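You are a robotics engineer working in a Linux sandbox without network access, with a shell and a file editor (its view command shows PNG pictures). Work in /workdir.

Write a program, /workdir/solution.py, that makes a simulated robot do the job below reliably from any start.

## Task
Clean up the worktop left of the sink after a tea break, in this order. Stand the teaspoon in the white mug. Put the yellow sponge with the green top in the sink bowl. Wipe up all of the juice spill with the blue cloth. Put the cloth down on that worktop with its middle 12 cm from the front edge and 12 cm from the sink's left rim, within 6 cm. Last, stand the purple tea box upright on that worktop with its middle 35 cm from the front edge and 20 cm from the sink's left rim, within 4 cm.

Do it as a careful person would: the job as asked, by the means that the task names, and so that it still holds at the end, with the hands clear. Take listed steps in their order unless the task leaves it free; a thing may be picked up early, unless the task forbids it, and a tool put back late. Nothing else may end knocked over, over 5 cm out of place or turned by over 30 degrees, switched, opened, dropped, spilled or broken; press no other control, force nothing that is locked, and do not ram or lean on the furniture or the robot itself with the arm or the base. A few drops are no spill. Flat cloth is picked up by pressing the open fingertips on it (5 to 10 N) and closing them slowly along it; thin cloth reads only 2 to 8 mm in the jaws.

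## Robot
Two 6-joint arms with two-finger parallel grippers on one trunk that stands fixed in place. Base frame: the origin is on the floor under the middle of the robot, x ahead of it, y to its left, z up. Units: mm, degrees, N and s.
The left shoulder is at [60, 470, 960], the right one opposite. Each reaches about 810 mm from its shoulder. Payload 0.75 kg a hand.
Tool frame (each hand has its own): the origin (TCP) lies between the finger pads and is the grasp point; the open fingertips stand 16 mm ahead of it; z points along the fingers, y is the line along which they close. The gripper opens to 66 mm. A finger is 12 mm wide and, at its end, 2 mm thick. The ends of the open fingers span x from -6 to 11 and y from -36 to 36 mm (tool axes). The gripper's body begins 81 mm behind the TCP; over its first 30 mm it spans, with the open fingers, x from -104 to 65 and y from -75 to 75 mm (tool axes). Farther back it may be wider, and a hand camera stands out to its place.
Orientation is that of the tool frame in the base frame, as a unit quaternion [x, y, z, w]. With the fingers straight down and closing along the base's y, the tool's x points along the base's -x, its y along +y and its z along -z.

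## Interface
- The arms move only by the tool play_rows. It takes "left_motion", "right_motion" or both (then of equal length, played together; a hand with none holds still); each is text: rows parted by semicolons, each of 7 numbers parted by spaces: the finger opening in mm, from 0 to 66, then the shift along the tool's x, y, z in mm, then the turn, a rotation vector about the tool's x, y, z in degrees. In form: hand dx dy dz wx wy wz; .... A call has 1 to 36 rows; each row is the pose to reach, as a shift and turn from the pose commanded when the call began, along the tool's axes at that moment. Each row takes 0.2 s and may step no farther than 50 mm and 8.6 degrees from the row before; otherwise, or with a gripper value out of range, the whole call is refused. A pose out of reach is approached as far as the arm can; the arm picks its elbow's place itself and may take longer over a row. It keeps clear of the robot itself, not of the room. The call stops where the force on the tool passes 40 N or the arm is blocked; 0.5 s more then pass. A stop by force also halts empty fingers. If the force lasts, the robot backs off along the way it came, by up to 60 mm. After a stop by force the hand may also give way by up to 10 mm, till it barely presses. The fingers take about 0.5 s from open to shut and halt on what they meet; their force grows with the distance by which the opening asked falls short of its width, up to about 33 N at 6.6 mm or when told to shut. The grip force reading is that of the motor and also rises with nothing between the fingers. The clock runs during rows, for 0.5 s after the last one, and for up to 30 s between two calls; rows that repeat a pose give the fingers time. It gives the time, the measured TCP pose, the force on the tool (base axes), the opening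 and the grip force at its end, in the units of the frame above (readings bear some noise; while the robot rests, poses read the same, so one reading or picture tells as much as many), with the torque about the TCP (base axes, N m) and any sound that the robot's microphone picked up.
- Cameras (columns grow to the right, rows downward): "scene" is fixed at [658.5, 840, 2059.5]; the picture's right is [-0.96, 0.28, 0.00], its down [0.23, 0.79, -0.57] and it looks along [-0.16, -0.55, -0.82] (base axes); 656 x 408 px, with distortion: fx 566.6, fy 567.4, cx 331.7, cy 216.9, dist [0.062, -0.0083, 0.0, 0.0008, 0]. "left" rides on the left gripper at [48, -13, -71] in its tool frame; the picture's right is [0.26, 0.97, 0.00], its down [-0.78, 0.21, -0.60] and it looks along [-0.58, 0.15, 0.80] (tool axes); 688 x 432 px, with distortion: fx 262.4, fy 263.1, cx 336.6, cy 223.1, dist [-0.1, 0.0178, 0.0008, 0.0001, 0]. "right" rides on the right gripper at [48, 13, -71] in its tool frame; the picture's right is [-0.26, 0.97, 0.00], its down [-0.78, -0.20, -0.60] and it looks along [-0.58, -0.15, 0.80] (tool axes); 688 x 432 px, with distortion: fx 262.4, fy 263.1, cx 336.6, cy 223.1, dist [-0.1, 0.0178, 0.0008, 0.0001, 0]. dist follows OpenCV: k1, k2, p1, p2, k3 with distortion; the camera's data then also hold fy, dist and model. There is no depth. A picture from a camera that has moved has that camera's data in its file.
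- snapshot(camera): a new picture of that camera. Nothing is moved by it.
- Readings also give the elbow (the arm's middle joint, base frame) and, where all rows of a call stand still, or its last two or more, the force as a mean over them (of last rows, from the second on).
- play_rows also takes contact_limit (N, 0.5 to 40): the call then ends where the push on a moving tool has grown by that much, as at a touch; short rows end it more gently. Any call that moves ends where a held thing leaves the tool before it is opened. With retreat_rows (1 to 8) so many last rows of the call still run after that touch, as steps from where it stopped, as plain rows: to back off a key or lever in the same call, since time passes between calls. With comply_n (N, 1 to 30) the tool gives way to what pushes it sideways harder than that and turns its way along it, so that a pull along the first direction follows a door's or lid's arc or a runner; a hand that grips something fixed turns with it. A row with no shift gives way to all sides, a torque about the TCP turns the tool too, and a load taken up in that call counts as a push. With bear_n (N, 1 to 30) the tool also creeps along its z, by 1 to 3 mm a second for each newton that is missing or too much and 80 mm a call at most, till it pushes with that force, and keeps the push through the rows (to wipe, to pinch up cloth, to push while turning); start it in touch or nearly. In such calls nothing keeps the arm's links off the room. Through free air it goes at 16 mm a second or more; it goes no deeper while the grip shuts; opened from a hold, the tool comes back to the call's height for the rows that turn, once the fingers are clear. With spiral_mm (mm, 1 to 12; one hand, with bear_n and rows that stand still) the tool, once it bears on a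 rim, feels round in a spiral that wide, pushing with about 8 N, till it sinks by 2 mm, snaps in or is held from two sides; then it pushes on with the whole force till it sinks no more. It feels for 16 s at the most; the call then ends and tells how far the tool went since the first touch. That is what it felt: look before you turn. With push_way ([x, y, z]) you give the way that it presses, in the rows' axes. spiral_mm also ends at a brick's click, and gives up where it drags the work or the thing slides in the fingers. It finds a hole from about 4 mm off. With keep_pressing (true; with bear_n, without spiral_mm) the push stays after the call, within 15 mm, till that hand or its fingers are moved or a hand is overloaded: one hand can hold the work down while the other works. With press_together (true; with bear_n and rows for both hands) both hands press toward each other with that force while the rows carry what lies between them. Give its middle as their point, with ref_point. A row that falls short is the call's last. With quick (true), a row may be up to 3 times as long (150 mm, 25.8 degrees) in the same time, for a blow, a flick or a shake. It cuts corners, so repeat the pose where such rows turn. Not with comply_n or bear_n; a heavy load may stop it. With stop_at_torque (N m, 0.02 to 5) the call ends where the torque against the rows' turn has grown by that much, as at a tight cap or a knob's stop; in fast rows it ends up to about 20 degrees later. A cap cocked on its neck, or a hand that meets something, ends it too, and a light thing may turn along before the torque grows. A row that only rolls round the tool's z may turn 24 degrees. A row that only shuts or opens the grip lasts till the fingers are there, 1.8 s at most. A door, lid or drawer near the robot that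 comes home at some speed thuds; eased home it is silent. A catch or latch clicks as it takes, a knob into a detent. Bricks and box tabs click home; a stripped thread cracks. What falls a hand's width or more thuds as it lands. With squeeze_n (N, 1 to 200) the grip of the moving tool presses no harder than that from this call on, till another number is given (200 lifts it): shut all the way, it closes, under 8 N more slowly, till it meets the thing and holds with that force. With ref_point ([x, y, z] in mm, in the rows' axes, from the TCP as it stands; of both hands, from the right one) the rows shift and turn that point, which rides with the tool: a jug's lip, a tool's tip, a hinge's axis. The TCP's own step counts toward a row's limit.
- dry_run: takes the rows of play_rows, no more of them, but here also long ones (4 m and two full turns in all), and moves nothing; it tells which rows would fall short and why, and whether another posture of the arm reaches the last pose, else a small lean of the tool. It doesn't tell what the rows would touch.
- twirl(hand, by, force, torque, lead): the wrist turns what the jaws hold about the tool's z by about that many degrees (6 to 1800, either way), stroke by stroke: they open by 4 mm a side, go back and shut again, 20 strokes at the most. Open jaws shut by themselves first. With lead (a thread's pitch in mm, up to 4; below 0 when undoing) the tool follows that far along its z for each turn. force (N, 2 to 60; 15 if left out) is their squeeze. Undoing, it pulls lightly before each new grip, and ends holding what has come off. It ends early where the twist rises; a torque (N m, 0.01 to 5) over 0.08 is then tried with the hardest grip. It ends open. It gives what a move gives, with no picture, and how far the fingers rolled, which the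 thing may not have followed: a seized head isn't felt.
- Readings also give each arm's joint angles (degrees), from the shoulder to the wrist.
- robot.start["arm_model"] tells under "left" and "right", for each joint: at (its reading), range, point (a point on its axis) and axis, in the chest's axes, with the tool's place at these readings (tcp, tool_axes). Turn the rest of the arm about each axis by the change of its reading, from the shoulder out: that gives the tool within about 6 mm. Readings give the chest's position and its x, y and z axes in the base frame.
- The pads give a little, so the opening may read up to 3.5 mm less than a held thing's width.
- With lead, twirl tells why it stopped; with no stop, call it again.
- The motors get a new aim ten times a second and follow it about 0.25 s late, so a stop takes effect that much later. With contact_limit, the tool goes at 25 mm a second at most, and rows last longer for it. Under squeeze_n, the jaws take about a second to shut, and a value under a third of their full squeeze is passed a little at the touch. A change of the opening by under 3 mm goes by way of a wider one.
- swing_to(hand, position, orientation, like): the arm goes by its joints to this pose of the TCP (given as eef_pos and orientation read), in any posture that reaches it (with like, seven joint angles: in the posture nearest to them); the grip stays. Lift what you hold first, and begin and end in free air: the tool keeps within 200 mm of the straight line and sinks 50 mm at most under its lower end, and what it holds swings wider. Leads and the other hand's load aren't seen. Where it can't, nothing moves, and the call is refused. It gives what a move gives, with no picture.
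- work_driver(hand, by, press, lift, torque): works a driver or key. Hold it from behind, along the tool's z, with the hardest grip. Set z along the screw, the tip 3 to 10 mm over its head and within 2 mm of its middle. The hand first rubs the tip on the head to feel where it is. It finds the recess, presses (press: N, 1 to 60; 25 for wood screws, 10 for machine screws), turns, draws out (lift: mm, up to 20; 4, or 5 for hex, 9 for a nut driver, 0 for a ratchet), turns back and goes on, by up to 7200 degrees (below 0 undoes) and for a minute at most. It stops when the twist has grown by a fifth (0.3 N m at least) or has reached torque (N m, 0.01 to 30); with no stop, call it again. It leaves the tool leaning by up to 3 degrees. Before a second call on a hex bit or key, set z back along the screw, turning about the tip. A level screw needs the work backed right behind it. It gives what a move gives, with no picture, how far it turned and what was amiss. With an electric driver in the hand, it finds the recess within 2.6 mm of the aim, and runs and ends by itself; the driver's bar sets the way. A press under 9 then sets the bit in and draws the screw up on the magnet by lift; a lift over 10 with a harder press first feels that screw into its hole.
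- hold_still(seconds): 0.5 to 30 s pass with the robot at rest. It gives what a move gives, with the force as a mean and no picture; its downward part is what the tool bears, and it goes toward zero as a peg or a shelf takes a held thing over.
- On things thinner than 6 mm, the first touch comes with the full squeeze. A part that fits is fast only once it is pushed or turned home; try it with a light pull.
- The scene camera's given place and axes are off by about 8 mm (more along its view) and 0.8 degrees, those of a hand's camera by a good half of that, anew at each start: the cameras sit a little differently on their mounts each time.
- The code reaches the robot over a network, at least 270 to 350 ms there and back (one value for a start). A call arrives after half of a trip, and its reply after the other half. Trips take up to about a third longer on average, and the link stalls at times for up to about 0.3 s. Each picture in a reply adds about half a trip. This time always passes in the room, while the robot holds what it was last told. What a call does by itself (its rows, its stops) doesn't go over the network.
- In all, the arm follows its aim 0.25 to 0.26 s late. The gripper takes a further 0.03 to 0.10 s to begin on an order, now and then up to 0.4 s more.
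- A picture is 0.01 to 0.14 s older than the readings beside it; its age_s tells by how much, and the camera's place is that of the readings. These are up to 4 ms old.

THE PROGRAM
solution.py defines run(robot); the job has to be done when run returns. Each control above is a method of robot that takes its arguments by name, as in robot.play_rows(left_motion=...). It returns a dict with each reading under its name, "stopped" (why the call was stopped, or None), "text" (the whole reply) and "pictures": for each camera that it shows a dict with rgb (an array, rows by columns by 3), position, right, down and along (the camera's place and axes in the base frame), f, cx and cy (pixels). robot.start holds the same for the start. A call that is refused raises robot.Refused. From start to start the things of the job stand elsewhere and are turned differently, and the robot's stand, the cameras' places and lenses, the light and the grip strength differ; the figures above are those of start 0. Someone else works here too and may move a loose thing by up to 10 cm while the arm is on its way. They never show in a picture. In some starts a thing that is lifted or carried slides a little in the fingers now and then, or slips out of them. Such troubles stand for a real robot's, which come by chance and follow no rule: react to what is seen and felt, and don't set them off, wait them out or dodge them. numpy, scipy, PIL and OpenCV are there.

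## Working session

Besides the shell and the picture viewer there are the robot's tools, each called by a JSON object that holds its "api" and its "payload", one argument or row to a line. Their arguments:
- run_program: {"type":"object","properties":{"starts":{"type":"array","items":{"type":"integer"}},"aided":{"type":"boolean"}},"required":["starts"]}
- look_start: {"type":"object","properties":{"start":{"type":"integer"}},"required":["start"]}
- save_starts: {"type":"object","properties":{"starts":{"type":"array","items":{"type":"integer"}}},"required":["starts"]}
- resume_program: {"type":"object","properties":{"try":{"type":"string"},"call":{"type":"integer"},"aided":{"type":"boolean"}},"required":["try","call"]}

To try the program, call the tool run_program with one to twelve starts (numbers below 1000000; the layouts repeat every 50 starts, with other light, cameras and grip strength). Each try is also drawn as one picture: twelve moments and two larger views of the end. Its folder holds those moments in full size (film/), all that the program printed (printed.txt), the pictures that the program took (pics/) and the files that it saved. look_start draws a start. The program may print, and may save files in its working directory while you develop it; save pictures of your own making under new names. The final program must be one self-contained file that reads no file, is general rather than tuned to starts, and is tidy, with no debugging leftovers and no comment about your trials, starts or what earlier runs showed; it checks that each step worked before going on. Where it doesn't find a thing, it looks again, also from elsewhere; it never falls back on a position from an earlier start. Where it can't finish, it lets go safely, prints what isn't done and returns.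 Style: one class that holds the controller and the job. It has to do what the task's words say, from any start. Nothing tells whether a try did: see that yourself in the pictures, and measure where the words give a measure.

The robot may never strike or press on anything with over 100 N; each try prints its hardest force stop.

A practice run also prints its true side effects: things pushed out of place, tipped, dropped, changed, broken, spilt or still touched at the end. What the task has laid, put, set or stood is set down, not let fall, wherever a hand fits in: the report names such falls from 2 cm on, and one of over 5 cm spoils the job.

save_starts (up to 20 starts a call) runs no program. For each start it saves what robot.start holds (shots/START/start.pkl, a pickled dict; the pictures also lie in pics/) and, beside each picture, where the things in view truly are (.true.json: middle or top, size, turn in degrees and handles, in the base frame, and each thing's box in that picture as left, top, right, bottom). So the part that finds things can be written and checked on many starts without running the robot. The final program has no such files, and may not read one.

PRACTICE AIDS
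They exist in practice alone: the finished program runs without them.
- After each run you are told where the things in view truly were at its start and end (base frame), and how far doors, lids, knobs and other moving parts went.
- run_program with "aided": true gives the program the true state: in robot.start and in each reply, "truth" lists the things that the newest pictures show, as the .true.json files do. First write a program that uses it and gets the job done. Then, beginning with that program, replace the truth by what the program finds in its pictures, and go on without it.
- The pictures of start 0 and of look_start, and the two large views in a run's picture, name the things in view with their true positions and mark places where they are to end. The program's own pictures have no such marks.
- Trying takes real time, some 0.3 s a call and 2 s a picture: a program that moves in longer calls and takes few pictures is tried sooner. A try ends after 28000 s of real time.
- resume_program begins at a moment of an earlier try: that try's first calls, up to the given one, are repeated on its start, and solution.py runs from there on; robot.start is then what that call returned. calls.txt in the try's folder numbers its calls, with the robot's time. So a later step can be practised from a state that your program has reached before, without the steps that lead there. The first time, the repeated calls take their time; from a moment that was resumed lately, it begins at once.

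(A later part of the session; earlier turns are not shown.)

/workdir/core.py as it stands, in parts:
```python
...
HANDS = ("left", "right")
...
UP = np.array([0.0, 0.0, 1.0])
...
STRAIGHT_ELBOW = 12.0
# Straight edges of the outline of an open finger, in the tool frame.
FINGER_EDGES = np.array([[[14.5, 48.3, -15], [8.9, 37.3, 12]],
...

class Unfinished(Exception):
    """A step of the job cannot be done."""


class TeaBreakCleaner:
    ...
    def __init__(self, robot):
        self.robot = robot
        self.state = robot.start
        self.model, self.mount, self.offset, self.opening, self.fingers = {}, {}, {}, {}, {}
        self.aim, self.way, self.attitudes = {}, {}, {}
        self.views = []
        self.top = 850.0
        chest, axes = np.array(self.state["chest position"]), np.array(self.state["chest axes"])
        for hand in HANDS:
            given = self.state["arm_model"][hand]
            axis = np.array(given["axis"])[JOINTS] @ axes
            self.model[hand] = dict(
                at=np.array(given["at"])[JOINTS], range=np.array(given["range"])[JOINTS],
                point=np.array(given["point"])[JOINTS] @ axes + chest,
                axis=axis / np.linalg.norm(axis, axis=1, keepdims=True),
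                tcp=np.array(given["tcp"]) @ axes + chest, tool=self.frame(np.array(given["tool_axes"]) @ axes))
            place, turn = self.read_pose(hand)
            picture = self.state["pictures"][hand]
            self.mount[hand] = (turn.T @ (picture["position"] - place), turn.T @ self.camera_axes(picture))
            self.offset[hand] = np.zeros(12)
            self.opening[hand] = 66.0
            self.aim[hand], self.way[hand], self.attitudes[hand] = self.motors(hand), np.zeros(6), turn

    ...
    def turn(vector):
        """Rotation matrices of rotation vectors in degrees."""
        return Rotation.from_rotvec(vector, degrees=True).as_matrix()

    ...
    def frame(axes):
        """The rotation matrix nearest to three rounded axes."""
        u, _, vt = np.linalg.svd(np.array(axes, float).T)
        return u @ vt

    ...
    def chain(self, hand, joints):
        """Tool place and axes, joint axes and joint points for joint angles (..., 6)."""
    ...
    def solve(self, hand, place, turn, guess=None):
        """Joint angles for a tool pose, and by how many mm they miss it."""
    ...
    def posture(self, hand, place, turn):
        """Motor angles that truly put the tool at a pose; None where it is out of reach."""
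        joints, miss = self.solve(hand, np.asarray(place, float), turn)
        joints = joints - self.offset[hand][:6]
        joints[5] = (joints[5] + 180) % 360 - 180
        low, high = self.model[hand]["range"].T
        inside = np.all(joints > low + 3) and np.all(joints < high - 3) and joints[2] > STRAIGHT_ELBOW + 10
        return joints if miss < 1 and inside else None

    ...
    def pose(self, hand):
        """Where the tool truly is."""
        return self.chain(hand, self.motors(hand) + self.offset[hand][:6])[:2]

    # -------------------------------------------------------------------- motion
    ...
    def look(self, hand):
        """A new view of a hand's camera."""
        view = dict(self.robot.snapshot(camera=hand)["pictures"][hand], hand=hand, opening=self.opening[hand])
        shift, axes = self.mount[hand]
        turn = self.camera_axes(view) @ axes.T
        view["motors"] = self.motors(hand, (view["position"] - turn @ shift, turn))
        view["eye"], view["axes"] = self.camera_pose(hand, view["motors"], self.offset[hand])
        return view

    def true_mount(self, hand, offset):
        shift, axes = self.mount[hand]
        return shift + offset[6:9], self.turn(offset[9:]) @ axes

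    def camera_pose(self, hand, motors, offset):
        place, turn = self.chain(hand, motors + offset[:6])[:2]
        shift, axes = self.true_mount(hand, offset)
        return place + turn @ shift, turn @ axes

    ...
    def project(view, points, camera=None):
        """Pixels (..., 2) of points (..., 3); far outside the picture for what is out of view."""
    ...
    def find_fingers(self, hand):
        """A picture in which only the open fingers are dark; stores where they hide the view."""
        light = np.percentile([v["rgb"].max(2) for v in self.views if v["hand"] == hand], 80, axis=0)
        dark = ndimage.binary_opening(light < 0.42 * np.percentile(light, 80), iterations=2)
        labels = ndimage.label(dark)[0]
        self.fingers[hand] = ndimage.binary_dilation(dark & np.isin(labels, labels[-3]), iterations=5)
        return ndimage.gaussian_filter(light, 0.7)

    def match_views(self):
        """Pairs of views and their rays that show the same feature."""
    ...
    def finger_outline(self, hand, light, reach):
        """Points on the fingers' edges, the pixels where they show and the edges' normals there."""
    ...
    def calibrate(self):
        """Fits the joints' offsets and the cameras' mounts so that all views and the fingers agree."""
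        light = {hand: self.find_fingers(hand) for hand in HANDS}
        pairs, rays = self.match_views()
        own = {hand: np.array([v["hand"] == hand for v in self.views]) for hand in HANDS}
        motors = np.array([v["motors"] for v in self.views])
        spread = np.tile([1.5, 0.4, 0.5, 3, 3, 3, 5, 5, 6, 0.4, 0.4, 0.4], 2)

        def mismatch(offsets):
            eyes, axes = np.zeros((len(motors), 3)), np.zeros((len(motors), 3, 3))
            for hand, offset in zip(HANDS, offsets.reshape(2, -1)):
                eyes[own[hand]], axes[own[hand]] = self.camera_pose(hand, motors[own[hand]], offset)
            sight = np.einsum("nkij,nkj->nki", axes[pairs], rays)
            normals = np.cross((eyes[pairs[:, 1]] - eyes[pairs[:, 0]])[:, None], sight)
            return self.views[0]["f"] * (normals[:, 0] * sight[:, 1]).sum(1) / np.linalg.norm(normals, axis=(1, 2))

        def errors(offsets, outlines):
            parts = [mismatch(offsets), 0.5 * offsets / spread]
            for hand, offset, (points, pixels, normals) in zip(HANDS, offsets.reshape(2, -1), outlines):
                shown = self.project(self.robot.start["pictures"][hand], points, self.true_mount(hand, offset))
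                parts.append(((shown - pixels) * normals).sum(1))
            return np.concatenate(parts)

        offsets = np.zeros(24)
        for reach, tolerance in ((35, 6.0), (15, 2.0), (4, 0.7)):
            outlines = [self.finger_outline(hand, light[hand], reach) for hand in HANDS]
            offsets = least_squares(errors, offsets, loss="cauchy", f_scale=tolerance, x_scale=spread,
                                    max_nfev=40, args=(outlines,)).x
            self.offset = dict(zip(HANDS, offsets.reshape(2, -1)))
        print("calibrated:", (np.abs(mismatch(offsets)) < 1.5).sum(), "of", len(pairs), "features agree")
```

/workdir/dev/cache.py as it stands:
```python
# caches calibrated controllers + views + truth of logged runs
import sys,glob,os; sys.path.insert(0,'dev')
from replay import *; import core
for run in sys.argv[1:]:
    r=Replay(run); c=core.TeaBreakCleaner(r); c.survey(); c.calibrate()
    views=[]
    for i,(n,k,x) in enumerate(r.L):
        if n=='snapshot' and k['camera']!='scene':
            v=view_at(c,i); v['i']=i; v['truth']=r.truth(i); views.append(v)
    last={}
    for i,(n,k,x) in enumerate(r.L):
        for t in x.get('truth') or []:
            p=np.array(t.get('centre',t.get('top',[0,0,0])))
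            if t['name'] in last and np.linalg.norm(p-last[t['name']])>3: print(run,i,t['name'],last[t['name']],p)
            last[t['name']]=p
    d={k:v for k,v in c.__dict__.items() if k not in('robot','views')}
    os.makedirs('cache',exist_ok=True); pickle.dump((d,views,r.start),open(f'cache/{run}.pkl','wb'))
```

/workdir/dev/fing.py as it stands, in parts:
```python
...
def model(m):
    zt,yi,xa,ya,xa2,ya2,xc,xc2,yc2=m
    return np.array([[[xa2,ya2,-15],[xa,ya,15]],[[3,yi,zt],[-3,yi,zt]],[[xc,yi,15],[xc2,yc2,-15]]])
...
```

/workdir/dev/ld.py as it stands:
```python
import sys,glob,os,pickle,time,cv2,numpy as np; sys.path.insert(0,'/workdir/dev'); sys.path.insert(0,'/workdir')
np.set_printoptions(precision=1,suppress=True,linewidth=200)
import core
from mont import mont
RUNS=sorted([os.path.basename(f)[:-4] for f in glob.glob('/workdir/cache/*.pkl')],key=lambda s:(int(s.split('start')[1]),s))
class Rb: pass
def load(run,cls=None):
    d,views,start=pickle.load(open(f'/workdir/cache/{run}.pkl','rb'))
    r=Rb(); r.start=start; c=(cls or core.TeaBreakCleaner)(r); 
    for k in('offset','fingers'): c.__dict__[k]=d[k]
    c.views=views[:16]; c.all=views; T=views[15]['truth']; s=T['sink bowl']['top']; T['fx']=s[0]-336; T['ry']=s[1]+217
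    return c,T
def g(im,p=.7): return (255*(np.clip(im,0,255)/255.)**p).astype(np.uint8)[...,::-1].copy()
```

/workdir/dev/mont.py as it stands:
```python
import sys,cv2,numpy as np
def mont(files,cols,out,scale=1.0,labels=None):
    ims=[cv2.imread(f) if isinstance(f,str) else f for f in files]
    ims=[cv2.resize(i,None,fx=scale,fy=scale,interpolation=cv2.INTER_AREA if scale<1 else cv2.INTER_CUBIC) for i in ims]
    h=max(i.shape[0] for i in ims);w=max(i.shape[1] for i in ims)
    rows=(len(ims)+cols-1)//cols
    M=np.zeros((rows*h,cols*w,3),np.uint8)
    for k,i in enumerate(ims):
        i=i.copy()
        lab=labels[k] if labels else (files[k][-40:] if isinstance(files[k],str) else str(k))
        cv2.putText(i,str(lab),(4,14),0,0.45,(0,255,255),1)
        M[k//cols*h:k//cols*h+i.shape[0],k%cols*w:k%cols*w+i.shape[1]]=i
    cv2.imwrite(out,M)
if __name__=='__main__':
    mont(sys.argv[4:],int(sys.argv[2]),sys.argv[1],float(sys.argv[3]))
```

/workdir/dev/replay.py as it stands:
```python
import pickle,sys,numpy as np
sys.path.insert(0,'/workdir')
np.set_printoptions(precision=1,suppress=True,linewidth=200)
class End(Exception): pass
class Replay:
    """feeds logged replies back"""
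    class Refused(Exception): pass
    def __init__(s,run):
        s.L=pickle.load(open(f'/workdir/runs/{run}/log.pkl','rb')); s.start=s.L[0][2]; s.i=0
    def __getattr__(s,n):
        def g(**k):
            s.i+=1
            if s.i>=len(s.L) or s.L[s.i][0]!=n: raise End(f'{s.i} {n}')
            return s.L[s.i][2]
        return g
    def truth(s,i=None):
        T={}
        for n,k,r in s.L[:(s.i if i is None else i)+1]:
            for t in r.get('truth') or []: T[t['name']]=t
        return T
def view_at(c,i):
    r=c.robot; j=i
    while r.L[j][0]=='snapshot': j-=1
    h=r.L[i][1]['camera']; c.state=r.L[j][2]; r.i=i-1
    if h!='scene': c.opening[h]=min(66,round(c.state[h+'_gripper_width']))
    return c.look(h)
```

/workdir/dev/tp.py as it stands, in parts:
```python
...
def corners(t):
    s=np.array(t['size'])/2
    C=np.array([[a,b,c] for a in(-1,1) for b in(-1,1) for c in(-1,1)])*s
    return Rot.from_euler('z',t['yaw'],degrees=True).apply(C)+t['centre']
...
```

View /workdir/v/a.jpg

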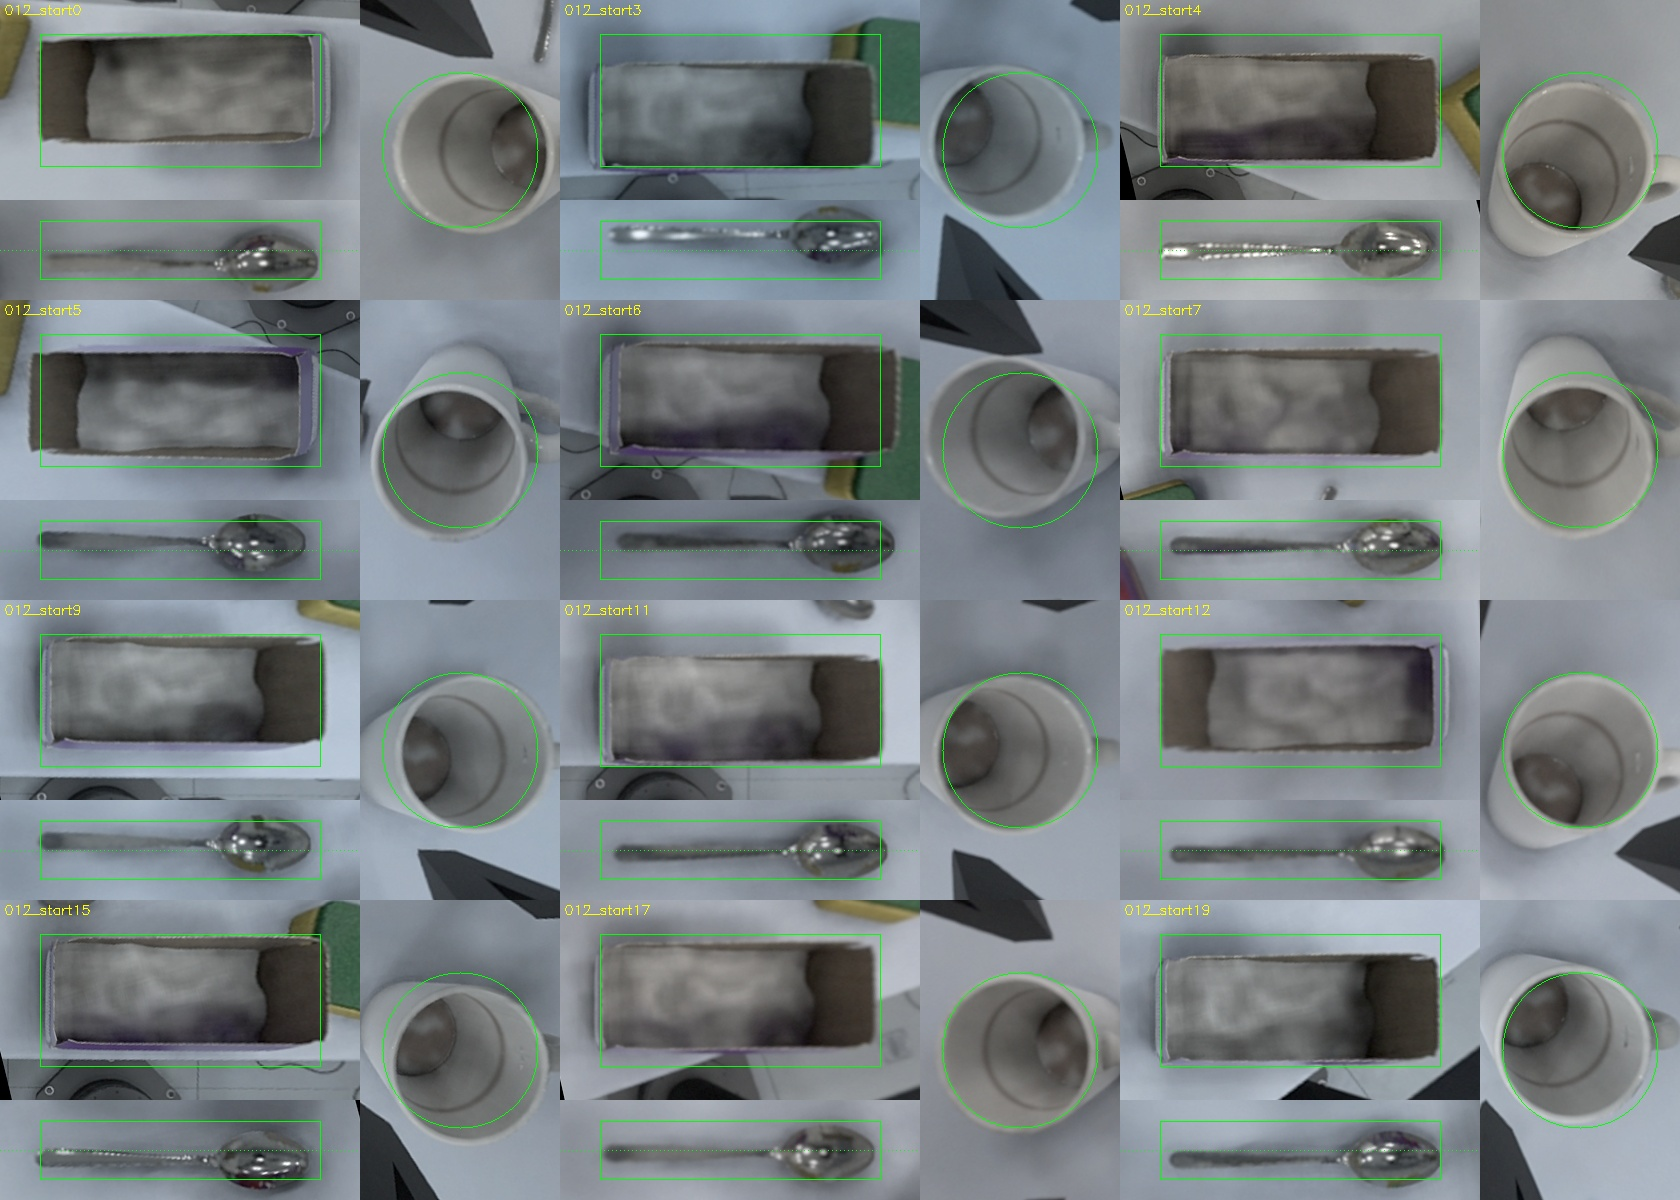

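```bash
cd /workdir && cat > dev/t7.py <<'E'
from ld import *
from core import *
class C(core.TeaBreakCleaner):
    def cal(self,extra):
        light = {hand: self.find_fingers(hand) for hand in HANDS}
        if not hasattr(self,'mm'): self.mm=self.match_views()
        pairs, rays = self.mm
        own = {hand: np.array([v["hand"] == hand for v in self.views]) for hand in HANDS}
        motors = np.array([v["motors"] for v in self.views])
        spread = np.tile([1.5, 0.4, 0.5, 3, 3, 3, 5, 5, 6, 0.4, 0.4, 0.4]+extra, 2)
        def cams(offsets):
            eyes, axes = np.zeros((len(motors), 3)), np.zeros((len(motors), 3, 3))
            for hand, offset in zip(HANDS, offsets.reshape(2, -1)):
                e,a = self.camera_pose(hand, motors[own[hand]], offset[:12]); R=self.turn(offset[15:18]); s=self.model[hand]['point'][1]
                eyes[own[hand]], axes[own[hand]]=(e-s)@R.T+s+offset[12:15],R@a
            return eyes,axes
        def mismatch(offsets):
            eyes,axes=cams(offsets)
            sight = np.einsum("nkij,nkj->nki", axes[pairs], rays)
            normals = np.cross((eyes[pairs[:, 1]] - eyes[pairs[:, 0]])[:, None], sight)
            return self.views[0]["f"] * (normals[:, 0] * sight[:, 1]).sum(1) / np.linalg.norm(normals, axis=(1, 2))
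        def errors(offsets, outlines):
            parts = [mismatch(offsets), 0.5 * offsets / spread]
            for hand, offset, (points, pixels, normals) in zip(HANDS, offsets.reshape(2, -1), outlines):
                shown = self.project(self.robot.start["pictures"][hand], points, self.true_mount(hand, offset[:12]))
                parts.append(((shown - pixels) * normals).sum(1))
            return np.concatenate(parts)
        offsets=np.r_[self.offset['left'],np.zeros(6),self.offset['right'],np.zeros(6)]
        outlines = [self.finger_outline(hand, light[hand], 4) for hand in HANDS]
        s = least_squares(errors, offsets, loss="cauchy", f_scale=.7, x_scale=spread, max_nfev=60, args=(outlines,))
        m=mismatch(s.x); ok=np.abs(m)<1.5
        eyes,axes=cams(s.x); d=np.einsum("nkij,nkj->nki", axes[pairs], rays)[ok]; e=eyes[pairs][ok]
        Pj=np.eye(3)-d[...,None]*d[...,None,:]; X=np.linalg.solve(Pj.sum(1),(Pj@e[...,None]).sum(1))[...,0]
        return s.cost,ok.sum(),np.median(np.abs(m[ok])),s.x.reshape(2,-1),X
for run in RUNS[:8]:
    c,T=load(run,C)
    for ex in([.01]*6,[5,5,5,.01,.01,.01],[5,5,5,.5,.5,.01]):
        co,n,md,x,X=c.cal(ex); print(run[9:],'%.1f %d %.3f'%(co,n,md),x[0,:3],x[0,12:17],x[1,:3],x[1,12:17])
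E
python3 dev/t7.py
```

```text
0 2231.6 889 0.297 [-1.3 -0.3  0. ] [ 0.  0. -0.  0. -0.] [ 1.8  0.2 -0.6] [-0. -0.  0. -0.  0.]
0 2231.5 888 0.291 [-1.2 -0.3  0. ] [ 1.3  0.5 -0.1  0.  -0. ] [ 1.6  0.2 -0.6] [-1.3 -0.5  0.1 -0.   0. ]
0 2231.1 889 0.292 [-1.2 -0.2  0. ] [ 1.4  0.4 -0.1  0.  -0.1] [ 1.7  0.2 -0.6] [-1.4 -0.4  0.1 -0.   0.1]
1 1880.5 763 0.271 [ 0.9 -0.1  0.4] [-0.  0. -0.  0. -0.] [-1.6 -0.1 -0.4] [ 0. -0.  0.  0.  0.]
1 1879.0 764 0.275 [ 0.7 -0.3  0.4] [-1.1  1.8 -2.4 -0.  -0. ] [-1.3  0.1 -0.2] [ 1.1 -1.8  2.4  0.   0. ]
1 1877.3 765 0.269 [0.6 0.  0.3] [-1.   2.  -1.7  0.  -0.3] [-1.2  0.2 -0.4] [ 1.  -2.   1.7  0.3  0.3]
2 1812.5 759 0.282 [-0.5 -0.  -0.2] [ 0.  0. -0. -0.  0.] [-0.1 -0.2  0.2] [-0. -0.  0.  0. -0.]
2 1810.3 759 0.278 [-0.5 -0.1 -0.2] [ 0.3  3.2 -1.5 -0.   0. ] [-0.  -0.1  0.4] [-0.3 -3.2  1.5  0.  -0. ]
2 1809.9 760 0.267 [-0.4 -0.  -0.2] [ 0.3  3.2 -0.9 -0.   0.1] [-0.   0.1  0.4] [-0.3 -3.2  0.9  0.2 -0.1]
3 2275.9 984 0.317 [ 1.1  0.3 -0.3] [-0.  0. -0.  0.  0.] [-1.6 -0.3  0.1] [ 0. -0.  0.  0. -0.]
3 2270.7 987 0.308 [ 1.  -0.1 -0.2] [-1.2  3.  -4.8 -0.   0. ] [-1.3 -0.1  0.6] [ 1.2 -3.   4.8  0.  -0. ]
3 2270.2 991 0.321 [ 1.  -0.1 -0.2] [-1.2  2.9 -2.2  0.1  0.2] [-1.3  0.1  0.5] [ 1.2 -2.9  2.2  0.2 -0.2]
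4 2031.4 844 0.305 [-1.1  0.4 -0.3] [ 0.  0. -0. -0. -0.] [-0.5 -0.4  0.5] [-0. -0.  0.  0.  0.]
4 2028.2 855 0.300 [-1.   0.3 -0.2] [ 0.3  3.5 -1.1 -0.  -0. ] [-0.4 -0.4  0.7] [-0.3 -3.5  1.1  0.   0. ]
4 2025.2 848 0.296 [-1.   0.7 -0.3] [ 0.4  3.3 -1.  -0.  -0.3] [-0.3 -0.3  0.5] [-0.4 -3.3  1.   0.2  0.3]
5 2269.8 923 0.290 [ 0.7  0.6 -0.6] [-0. -0. -0.  0. -0.] [-0.6 -0.1  0.2] [0. 0. 0. 0. 0.]
5 2266.7 921 0.278 [ 0.4  0.4 -0.7] [-0.6 -2.1 -3.1  0.  -0. ] [-0.5  0.2  0.2] [ 0.6  2.1  3.1 -0.   0. ]
5 2266.2 922 0.276 [ 0.4  0.3 -0.6] [-0.6 -2.3 -1.8  0.3 -0. ] [-0.5 -0.1  0.3] [0.6 2.3 1.8 0.  0. ]
6 2149.9 781 0.312 [-0.8 -0.2 -0.7] [-0.  0.  0. -0. -0.] [-2.  -0.6 -0.7] [ 0. -0. -0.  0.  0.]
6 2146.6 789 0.302 [-0.7 -0.2 -0.6] [-0.3  3.6  0.9 -0.  -0. ] [-1.9 -0.7 -0.6] [ 0.3 -3.6 -0.9  0.   0. ]
6 2144.8 792 0.305 [-0.8  0.1 -0.6] [-0.2  4.2  0.3 -0.4  0. ] [-1.7 -0.  -0.9] [ 0.2 -4.2 -0.3  0.3 -0. ]
7 2440.1 1100 0.273 [1.9 0.1 0. ] [-0. -0. -0.  0. -0.] [ 0.6  0.2 -0.2] [ 0.  0.  0. -0.  0.]
7 2435.8 1102 0.255 [ 1.7  0.  -0. ] [-0.3 -3.2 -1.6  0.  -0. ] [ 0.6  0.4 -0.3] [ 0.3  3.2  1.6 -0.   0. ]
7 2433.6 1102 0.251 [ 1.7 -0.   0. ] [-0.4 -3.6 -0.3  0.3 -0.1] [ 0.5 -0.2  0.1] [ 0.4  3.6  0.3 -0.2  0.1]
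```

```bash
cd /workdir
cp core.py dev/core_v1.py && python3 - <<'E'
s=open('core.py').read()
# --- base shift per arm
s=s.replace("self.offset[hand] = np.zeros(12)","self.offset[hand] = np.zeros(15)")
s=s.replace("joints, miss = self.solve(hand, np.asarray(place, float), turn)","joints, miss = self.solve(hand, place - self.offset[hand][12:], turn)")
s=s.replace('''        return self.chain(hand, self.motors(hand) + self.offset[hand][:6])[:2]
''','''        place, turn = self.chain(hand, self.motors(hand) + self.offset[hand][:6])[:2]
        return place + self.offset[hand][12:], turn
''')
s=s.replace("self.turn(offset[9:]) @ axes","self.turn(offset[9:12]) @ axes")
s=s.replace("return place + turn @ shift, turn @ axes","return place + offset[12:] + turn @ shift, turn @ axes")
s=s.replace("spread = np.tile([1.5, 0.4, 0.5, 3, 3, 3, 5, 5, 6, 0.4, 0.4, 0.4], 2)","spread = np.tile(OFFSET_SPREAD, 2)")
s=s.replace("# Straight edges of","""# Likely errors of an arm: six joints (degrees), camera place (mm), camera axes (degrees), shoulder place (mm).
OFFSET_SPREAD = [1.5, 0.4, 0.5, 3, 3, 3, 5, 5, 6, 0.4, 0.4, 0.4, 3, 3, 2]
# Straight edges of""")
open('core.py','w').write(s)
E
python3 dev/cache.py $(ls runs | grep 012) 009_start2 010_start1 2>&1 | grep calibrated | head -3
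cat > dev/t8.py <<'E'
from ld import *
F=np.array([[x,y,z] for z,xs,ys in((16.5,(-2,9),(0,3)),(-15,(-13,15.5),(0,16)),(-45,(-25,24),(0,33)),(-75,(-30,30),(0,42))) for x in xs for y in ys],float)
ims=[]
for run,ks in(('010_start1',(1,16,17,19,20,21)),):
    c,T=load(run)
    for k in ks:
        v=c.all[k]; im=g(v['rgb'],.5)
        for s in(1,-1):
            P=(F+[0,v['opening']/2,0])*[1,s,1]
            for j in range(4):
                Q=P[j::4]; Q=np.concatenate([np.linspace(a,b,8) for a,b in zip(Q,Q[1:])]); u=c.project(v,Q,c.true_mount(v['hand'],c.offset[v['hand']])); u=u[u[:,0]>-5e3]
                cv2.polylines(im,[u.astype(np.int32)],False,[(0,0,255),(0,255,0),(255,0,0),(0,255,255)][j])
                for q in u[::8]: cv2.circle(im,tuple(q.astype(int)),3,(255,255,255))
        ims.append(im)
mont(ims,3,'v/a.jpg',.8)
E
python3 dev/t8.py
```

```text
(no output)
```

View /workdir/v/a.jpg

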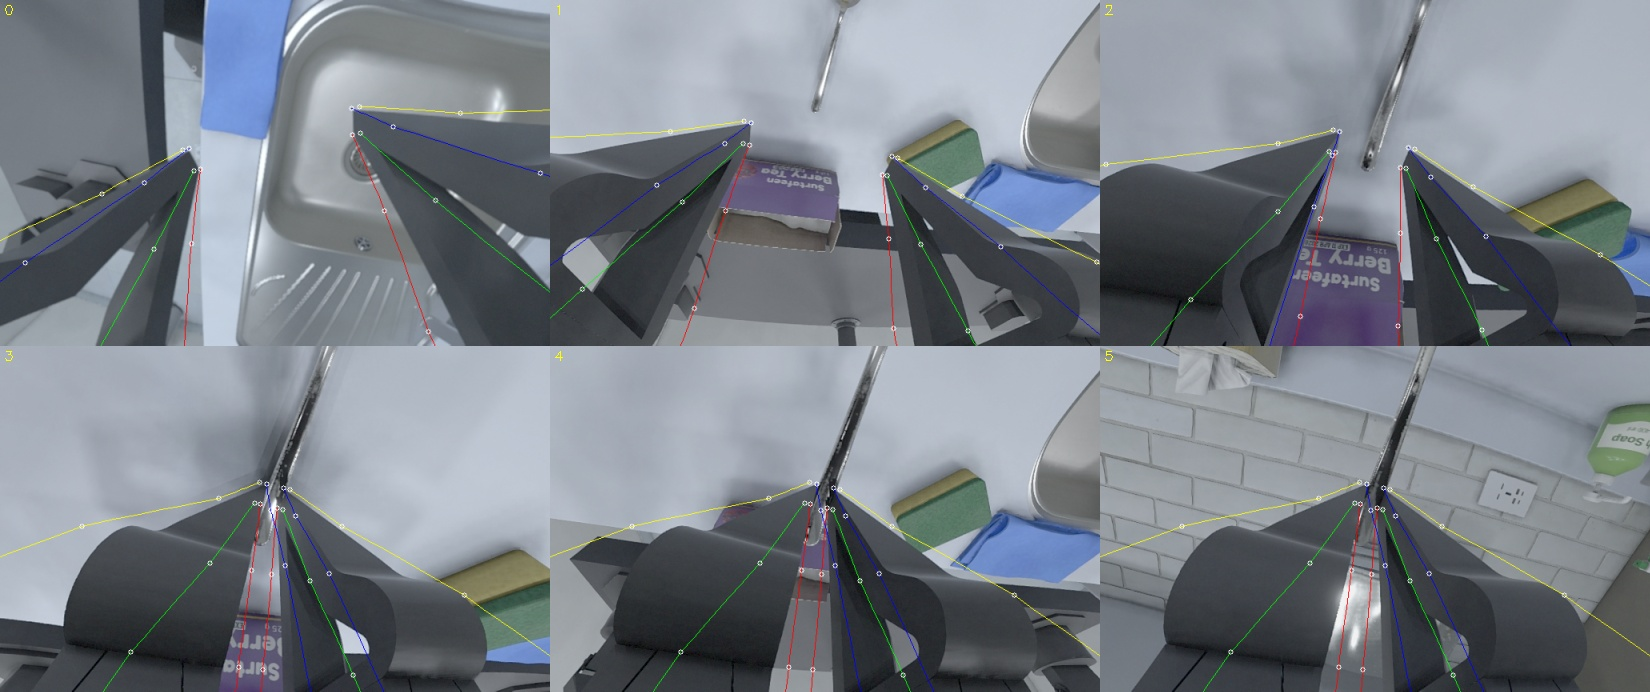

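```bash
cd /workdir && python3 - <<'E'
s=open('core.py').read()
s=s.replace("offsets = np.zeros(24)","offsets = np.zeros(len(spread))")
open('core.py','w').write(s)
E
python3 dev/cache.py $(ls runs | grep 012) 009_start2 010_start1 2>&1 | grep -v _start | tr '\n' ' ' | cut -c1-400
cp core.py dev/core_v1.py
python3 - <<'E'
s=open('/workdir/core.py').read()
s=s.replace('''

class Unfinished''','''
# What a pixel shows. GREY is the warm grey of china, steel and tea bags; BARE is the bluish worktop.
HIDDEN, BARE, GREY, BROWN, JUICE, YELLOW, GREEN, BLUE, PURPLE = range(9)
# Corners of a shut finger's cross-sections from its tip to its root, in the tool frame.
FINGER = np.array([[[x, y, z] for x in span for y in (0, thick)] for z, span, thick in
                   ((16.5, (-3, 10), 3), (-15, (-13, 15), 16), (-45, (-23, 23), 30), (-75, (-30, 30), 40))], float)
CELL = 4.0
GRID = np.dstack([*np.mgrid[180:900:CELL, -520:760:CELL], np.zeros((180, 320))])


def slab(length, width, height, corner=1.0, ahead=0.0):
    """The outline of a level rectangle with round corners."""
    around = np.radians(np.arange(9, 360, 18))
    ways = np.c_[np.cos(around), np.sin(around)]
    flat = np.sign(ways) * [length / 2 - corner, width / 2 - corner] + corner * ways + [ahead, 0]
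    return np.c_[flat, np.full(len(flat), height)]


def solid(*slabs):
    return np.concatenate([slab(*sizes) for sizes in slabs])


# Each thing as layers: the colours of a layer, and the convex pieces whose outline has these colours.
THINGS = {
    "tea box": [([GREY, BROWN, JUICE, PURPLE], [solid((136, 64, 0), (136, 64, 35), (139, 55, 77))]),
                ([GREY, BROWN, JUICE], [solid((136, 52, 77))])],
    "mug": [([GREY, BROWN], [solid((74, 74, 3, 37), (78, 78, 40, 39), (78, 78, 94, 39)),
                             solid((26, 12, 82, 4, 50), (36, 12, 73, 4, 54)),
                             solid((10, 12, 73, 4, 67), (10, 12, 52, 4, 73), (10, 12, 36, 4, 68)),
                             solid((10, 12, 36, 4, 68), (14, 12, 12, 4, 42))])],
    "sponge": [([GREEN, YELLOW], [solid((92, 62, 2, 5), (92, 62, 30, 5))])],
    "spoon": [([GREY, BROWN], [solid((8, 8, 7, 4, -64), (4, 4, 9, 2, 24)),
                               solid((47, 8, 8, 4, 45), (32, 28, 8, 14, 44))])],
}


class Unfinished''',1)
s=s.replace("""        self.views = []
""","""        self.views, self.cast, self.places = [], {}, {}
""")
s=s.replace("hand=hand, opening=self.opening[hand])","hand=hand)\n        view[\"opening\"] = self.state[hand + \"_gripper_width\"]")
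s+='''
    # ---------------------------------------------------------------- perception

    def flat(self, view, picture, height=0.0):
        """What a picture shows of each cell of the grid, at a height over the worktop."""
        pixels = self.project(view, GRID + (self.top + height) * UP).astype(np.float32)
        return cv2.remap(picture.astype(np.float32), pixels, None, cv2.INTER_LINEAR)

    def outline(self, view, pieces, camera=None):
        """The pixels that convex pieces cover."""
        covered = np.zeros(view["rgb"].shape[:2], np.uint8)
        for piece in pieces:
            pixels = self.project(view, piece, camera)
            pixels = pixels[pixels[:, 0] > -5e3]
            if len(pixels) > 2:
                cv2.fillConvexPoly(covered, cv2.convexHull(np.int32(16 * pixels)), 1, shift=4)
        return covered

    @staticmethod
    def tints(view):
        """Brightness, redness and blueness of each pixel, as logarithms."""
        red, green, blue = cv2.split(np.log(cv2.GaussianBlur(view["rgb"].astype(np.float32), (0, 0), 0.8) + 4))
        return np.dstack([green, red - green, blue - green])

    def learn_casts(self):
        """Takes the worktop's tint in each camera as its white."""
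        middle = (np.abs(GRID[..., 0] - 560) < 180) & (np.abs(GRID[..., 1] - 300) < 300)
        for hand in HANDS:
            seen = np.concatenate([self.flat(v, self.tints(v))[middle] for v in self.views if v["hand"] == hand])
            self.cast[hand] = np.median(seen[seen[:, 0] > 4], axis=0)

    def colours(self, view):
        """What each pixel of a view shows."""
        if "colours" not in view:
            hand = view["hand"]
            light, red, blue = cv2.split(self.tints(view) - self.cast[hand])
            hue, strength = np.degrees(np.arctan2(blue, red)), np.hypot(red, blue)
            around = np.log(cv2.medianBlur(view["rgb"][..., 1].copy(), 25) + 4.0) - self.cast[hand][0]
            dark = cv2.morphologyEx(np.uint8((light < -1) & (strength < 0.2)), cv2.MORPH_OPEN, np.ones((17, 17)))
            finger = np.concatenate([np.linspace(*ends, 4) for ends in zip(FINGER, FINGER[1:])])
            finger = np.hstack([finger[1:], finger[:-1]]) + [0, view["opening"] / 2, 0]
            dark |= self.outline(view, [*finger, *finger * [1, -1, 1]], self.true_mount(hand, self.offset[hand]))
            view["colours"] = np.select(
                [cv2.dilate(dark, np.ones((7, 7))) > 0,
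                 (strength > 0.28) & (hue > -148) & (hue < -122), (strength > 0.32) & (hue >= -122) & (hue < -66),
                 (strength > 0.36) & (hue >= -66) & (hue < -35), (strength > 0.2) & (hue >= -66) & (hue < -20),
                 (strength > 0.1) & (hue >= -20) & (hue < 88), (strength > 0.25) & (hue > 100) & (hue < 140),
                 (red - blue > 0.06) & (hue > -85) & (hue < -20),
                 (strength < 0.1) & (red - blue > 0.02) & (np.abs(light - around) > 0.15), strength < 0.1],
                [HIDDEN, GREEN, YELLOW, JUICE, BROWN, PURPLE, BLUE, GREY, GREY, BARE], HIDDEN).astype(np.uint8)
        return view["colours"]
'''
open('/workdir/core.py','w').write(s)
E
cat >> dev/ld.py <<'E'
PAL=np.array([[0,0,0],[200,200,200],[90,90,90],[40,70,120],[0,140,255],[0,230,230],[0,170,0],[255,80,0],[200,0,160]],np.uint8)
E
cat > dev/t9.py <<'E'
from ld import *
ims=[]
for run in ('012_start3','012_start17','012_start0','012_start15'):
    c,T=load(run); c.learn_casts()
    for k in (3,15,16,17):
        t=time.time(); ims.append(PAL[c.colours(c.all[k])])
print(time.time()-t)
mont(ims,4,'v/a.jpg',.65)
E
python3 dev/t9.py
```

```text
calibrated: 888 of 2061 features agree calibrated: 904 of 2084 features agree calibrated: 816 of 1890 features agree calibrated: 760 of 1773 features agree calibrated: 744 of 1720 features agree calibrated: 933 of 2198 features agree calibrated: 988 of 2194 features agree calibrated: 854 of 1911 features agree calibrated: 921 of 2104 features agree calibrated: 789 of 1909 features agree calibrated
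0.014742851257324219
```

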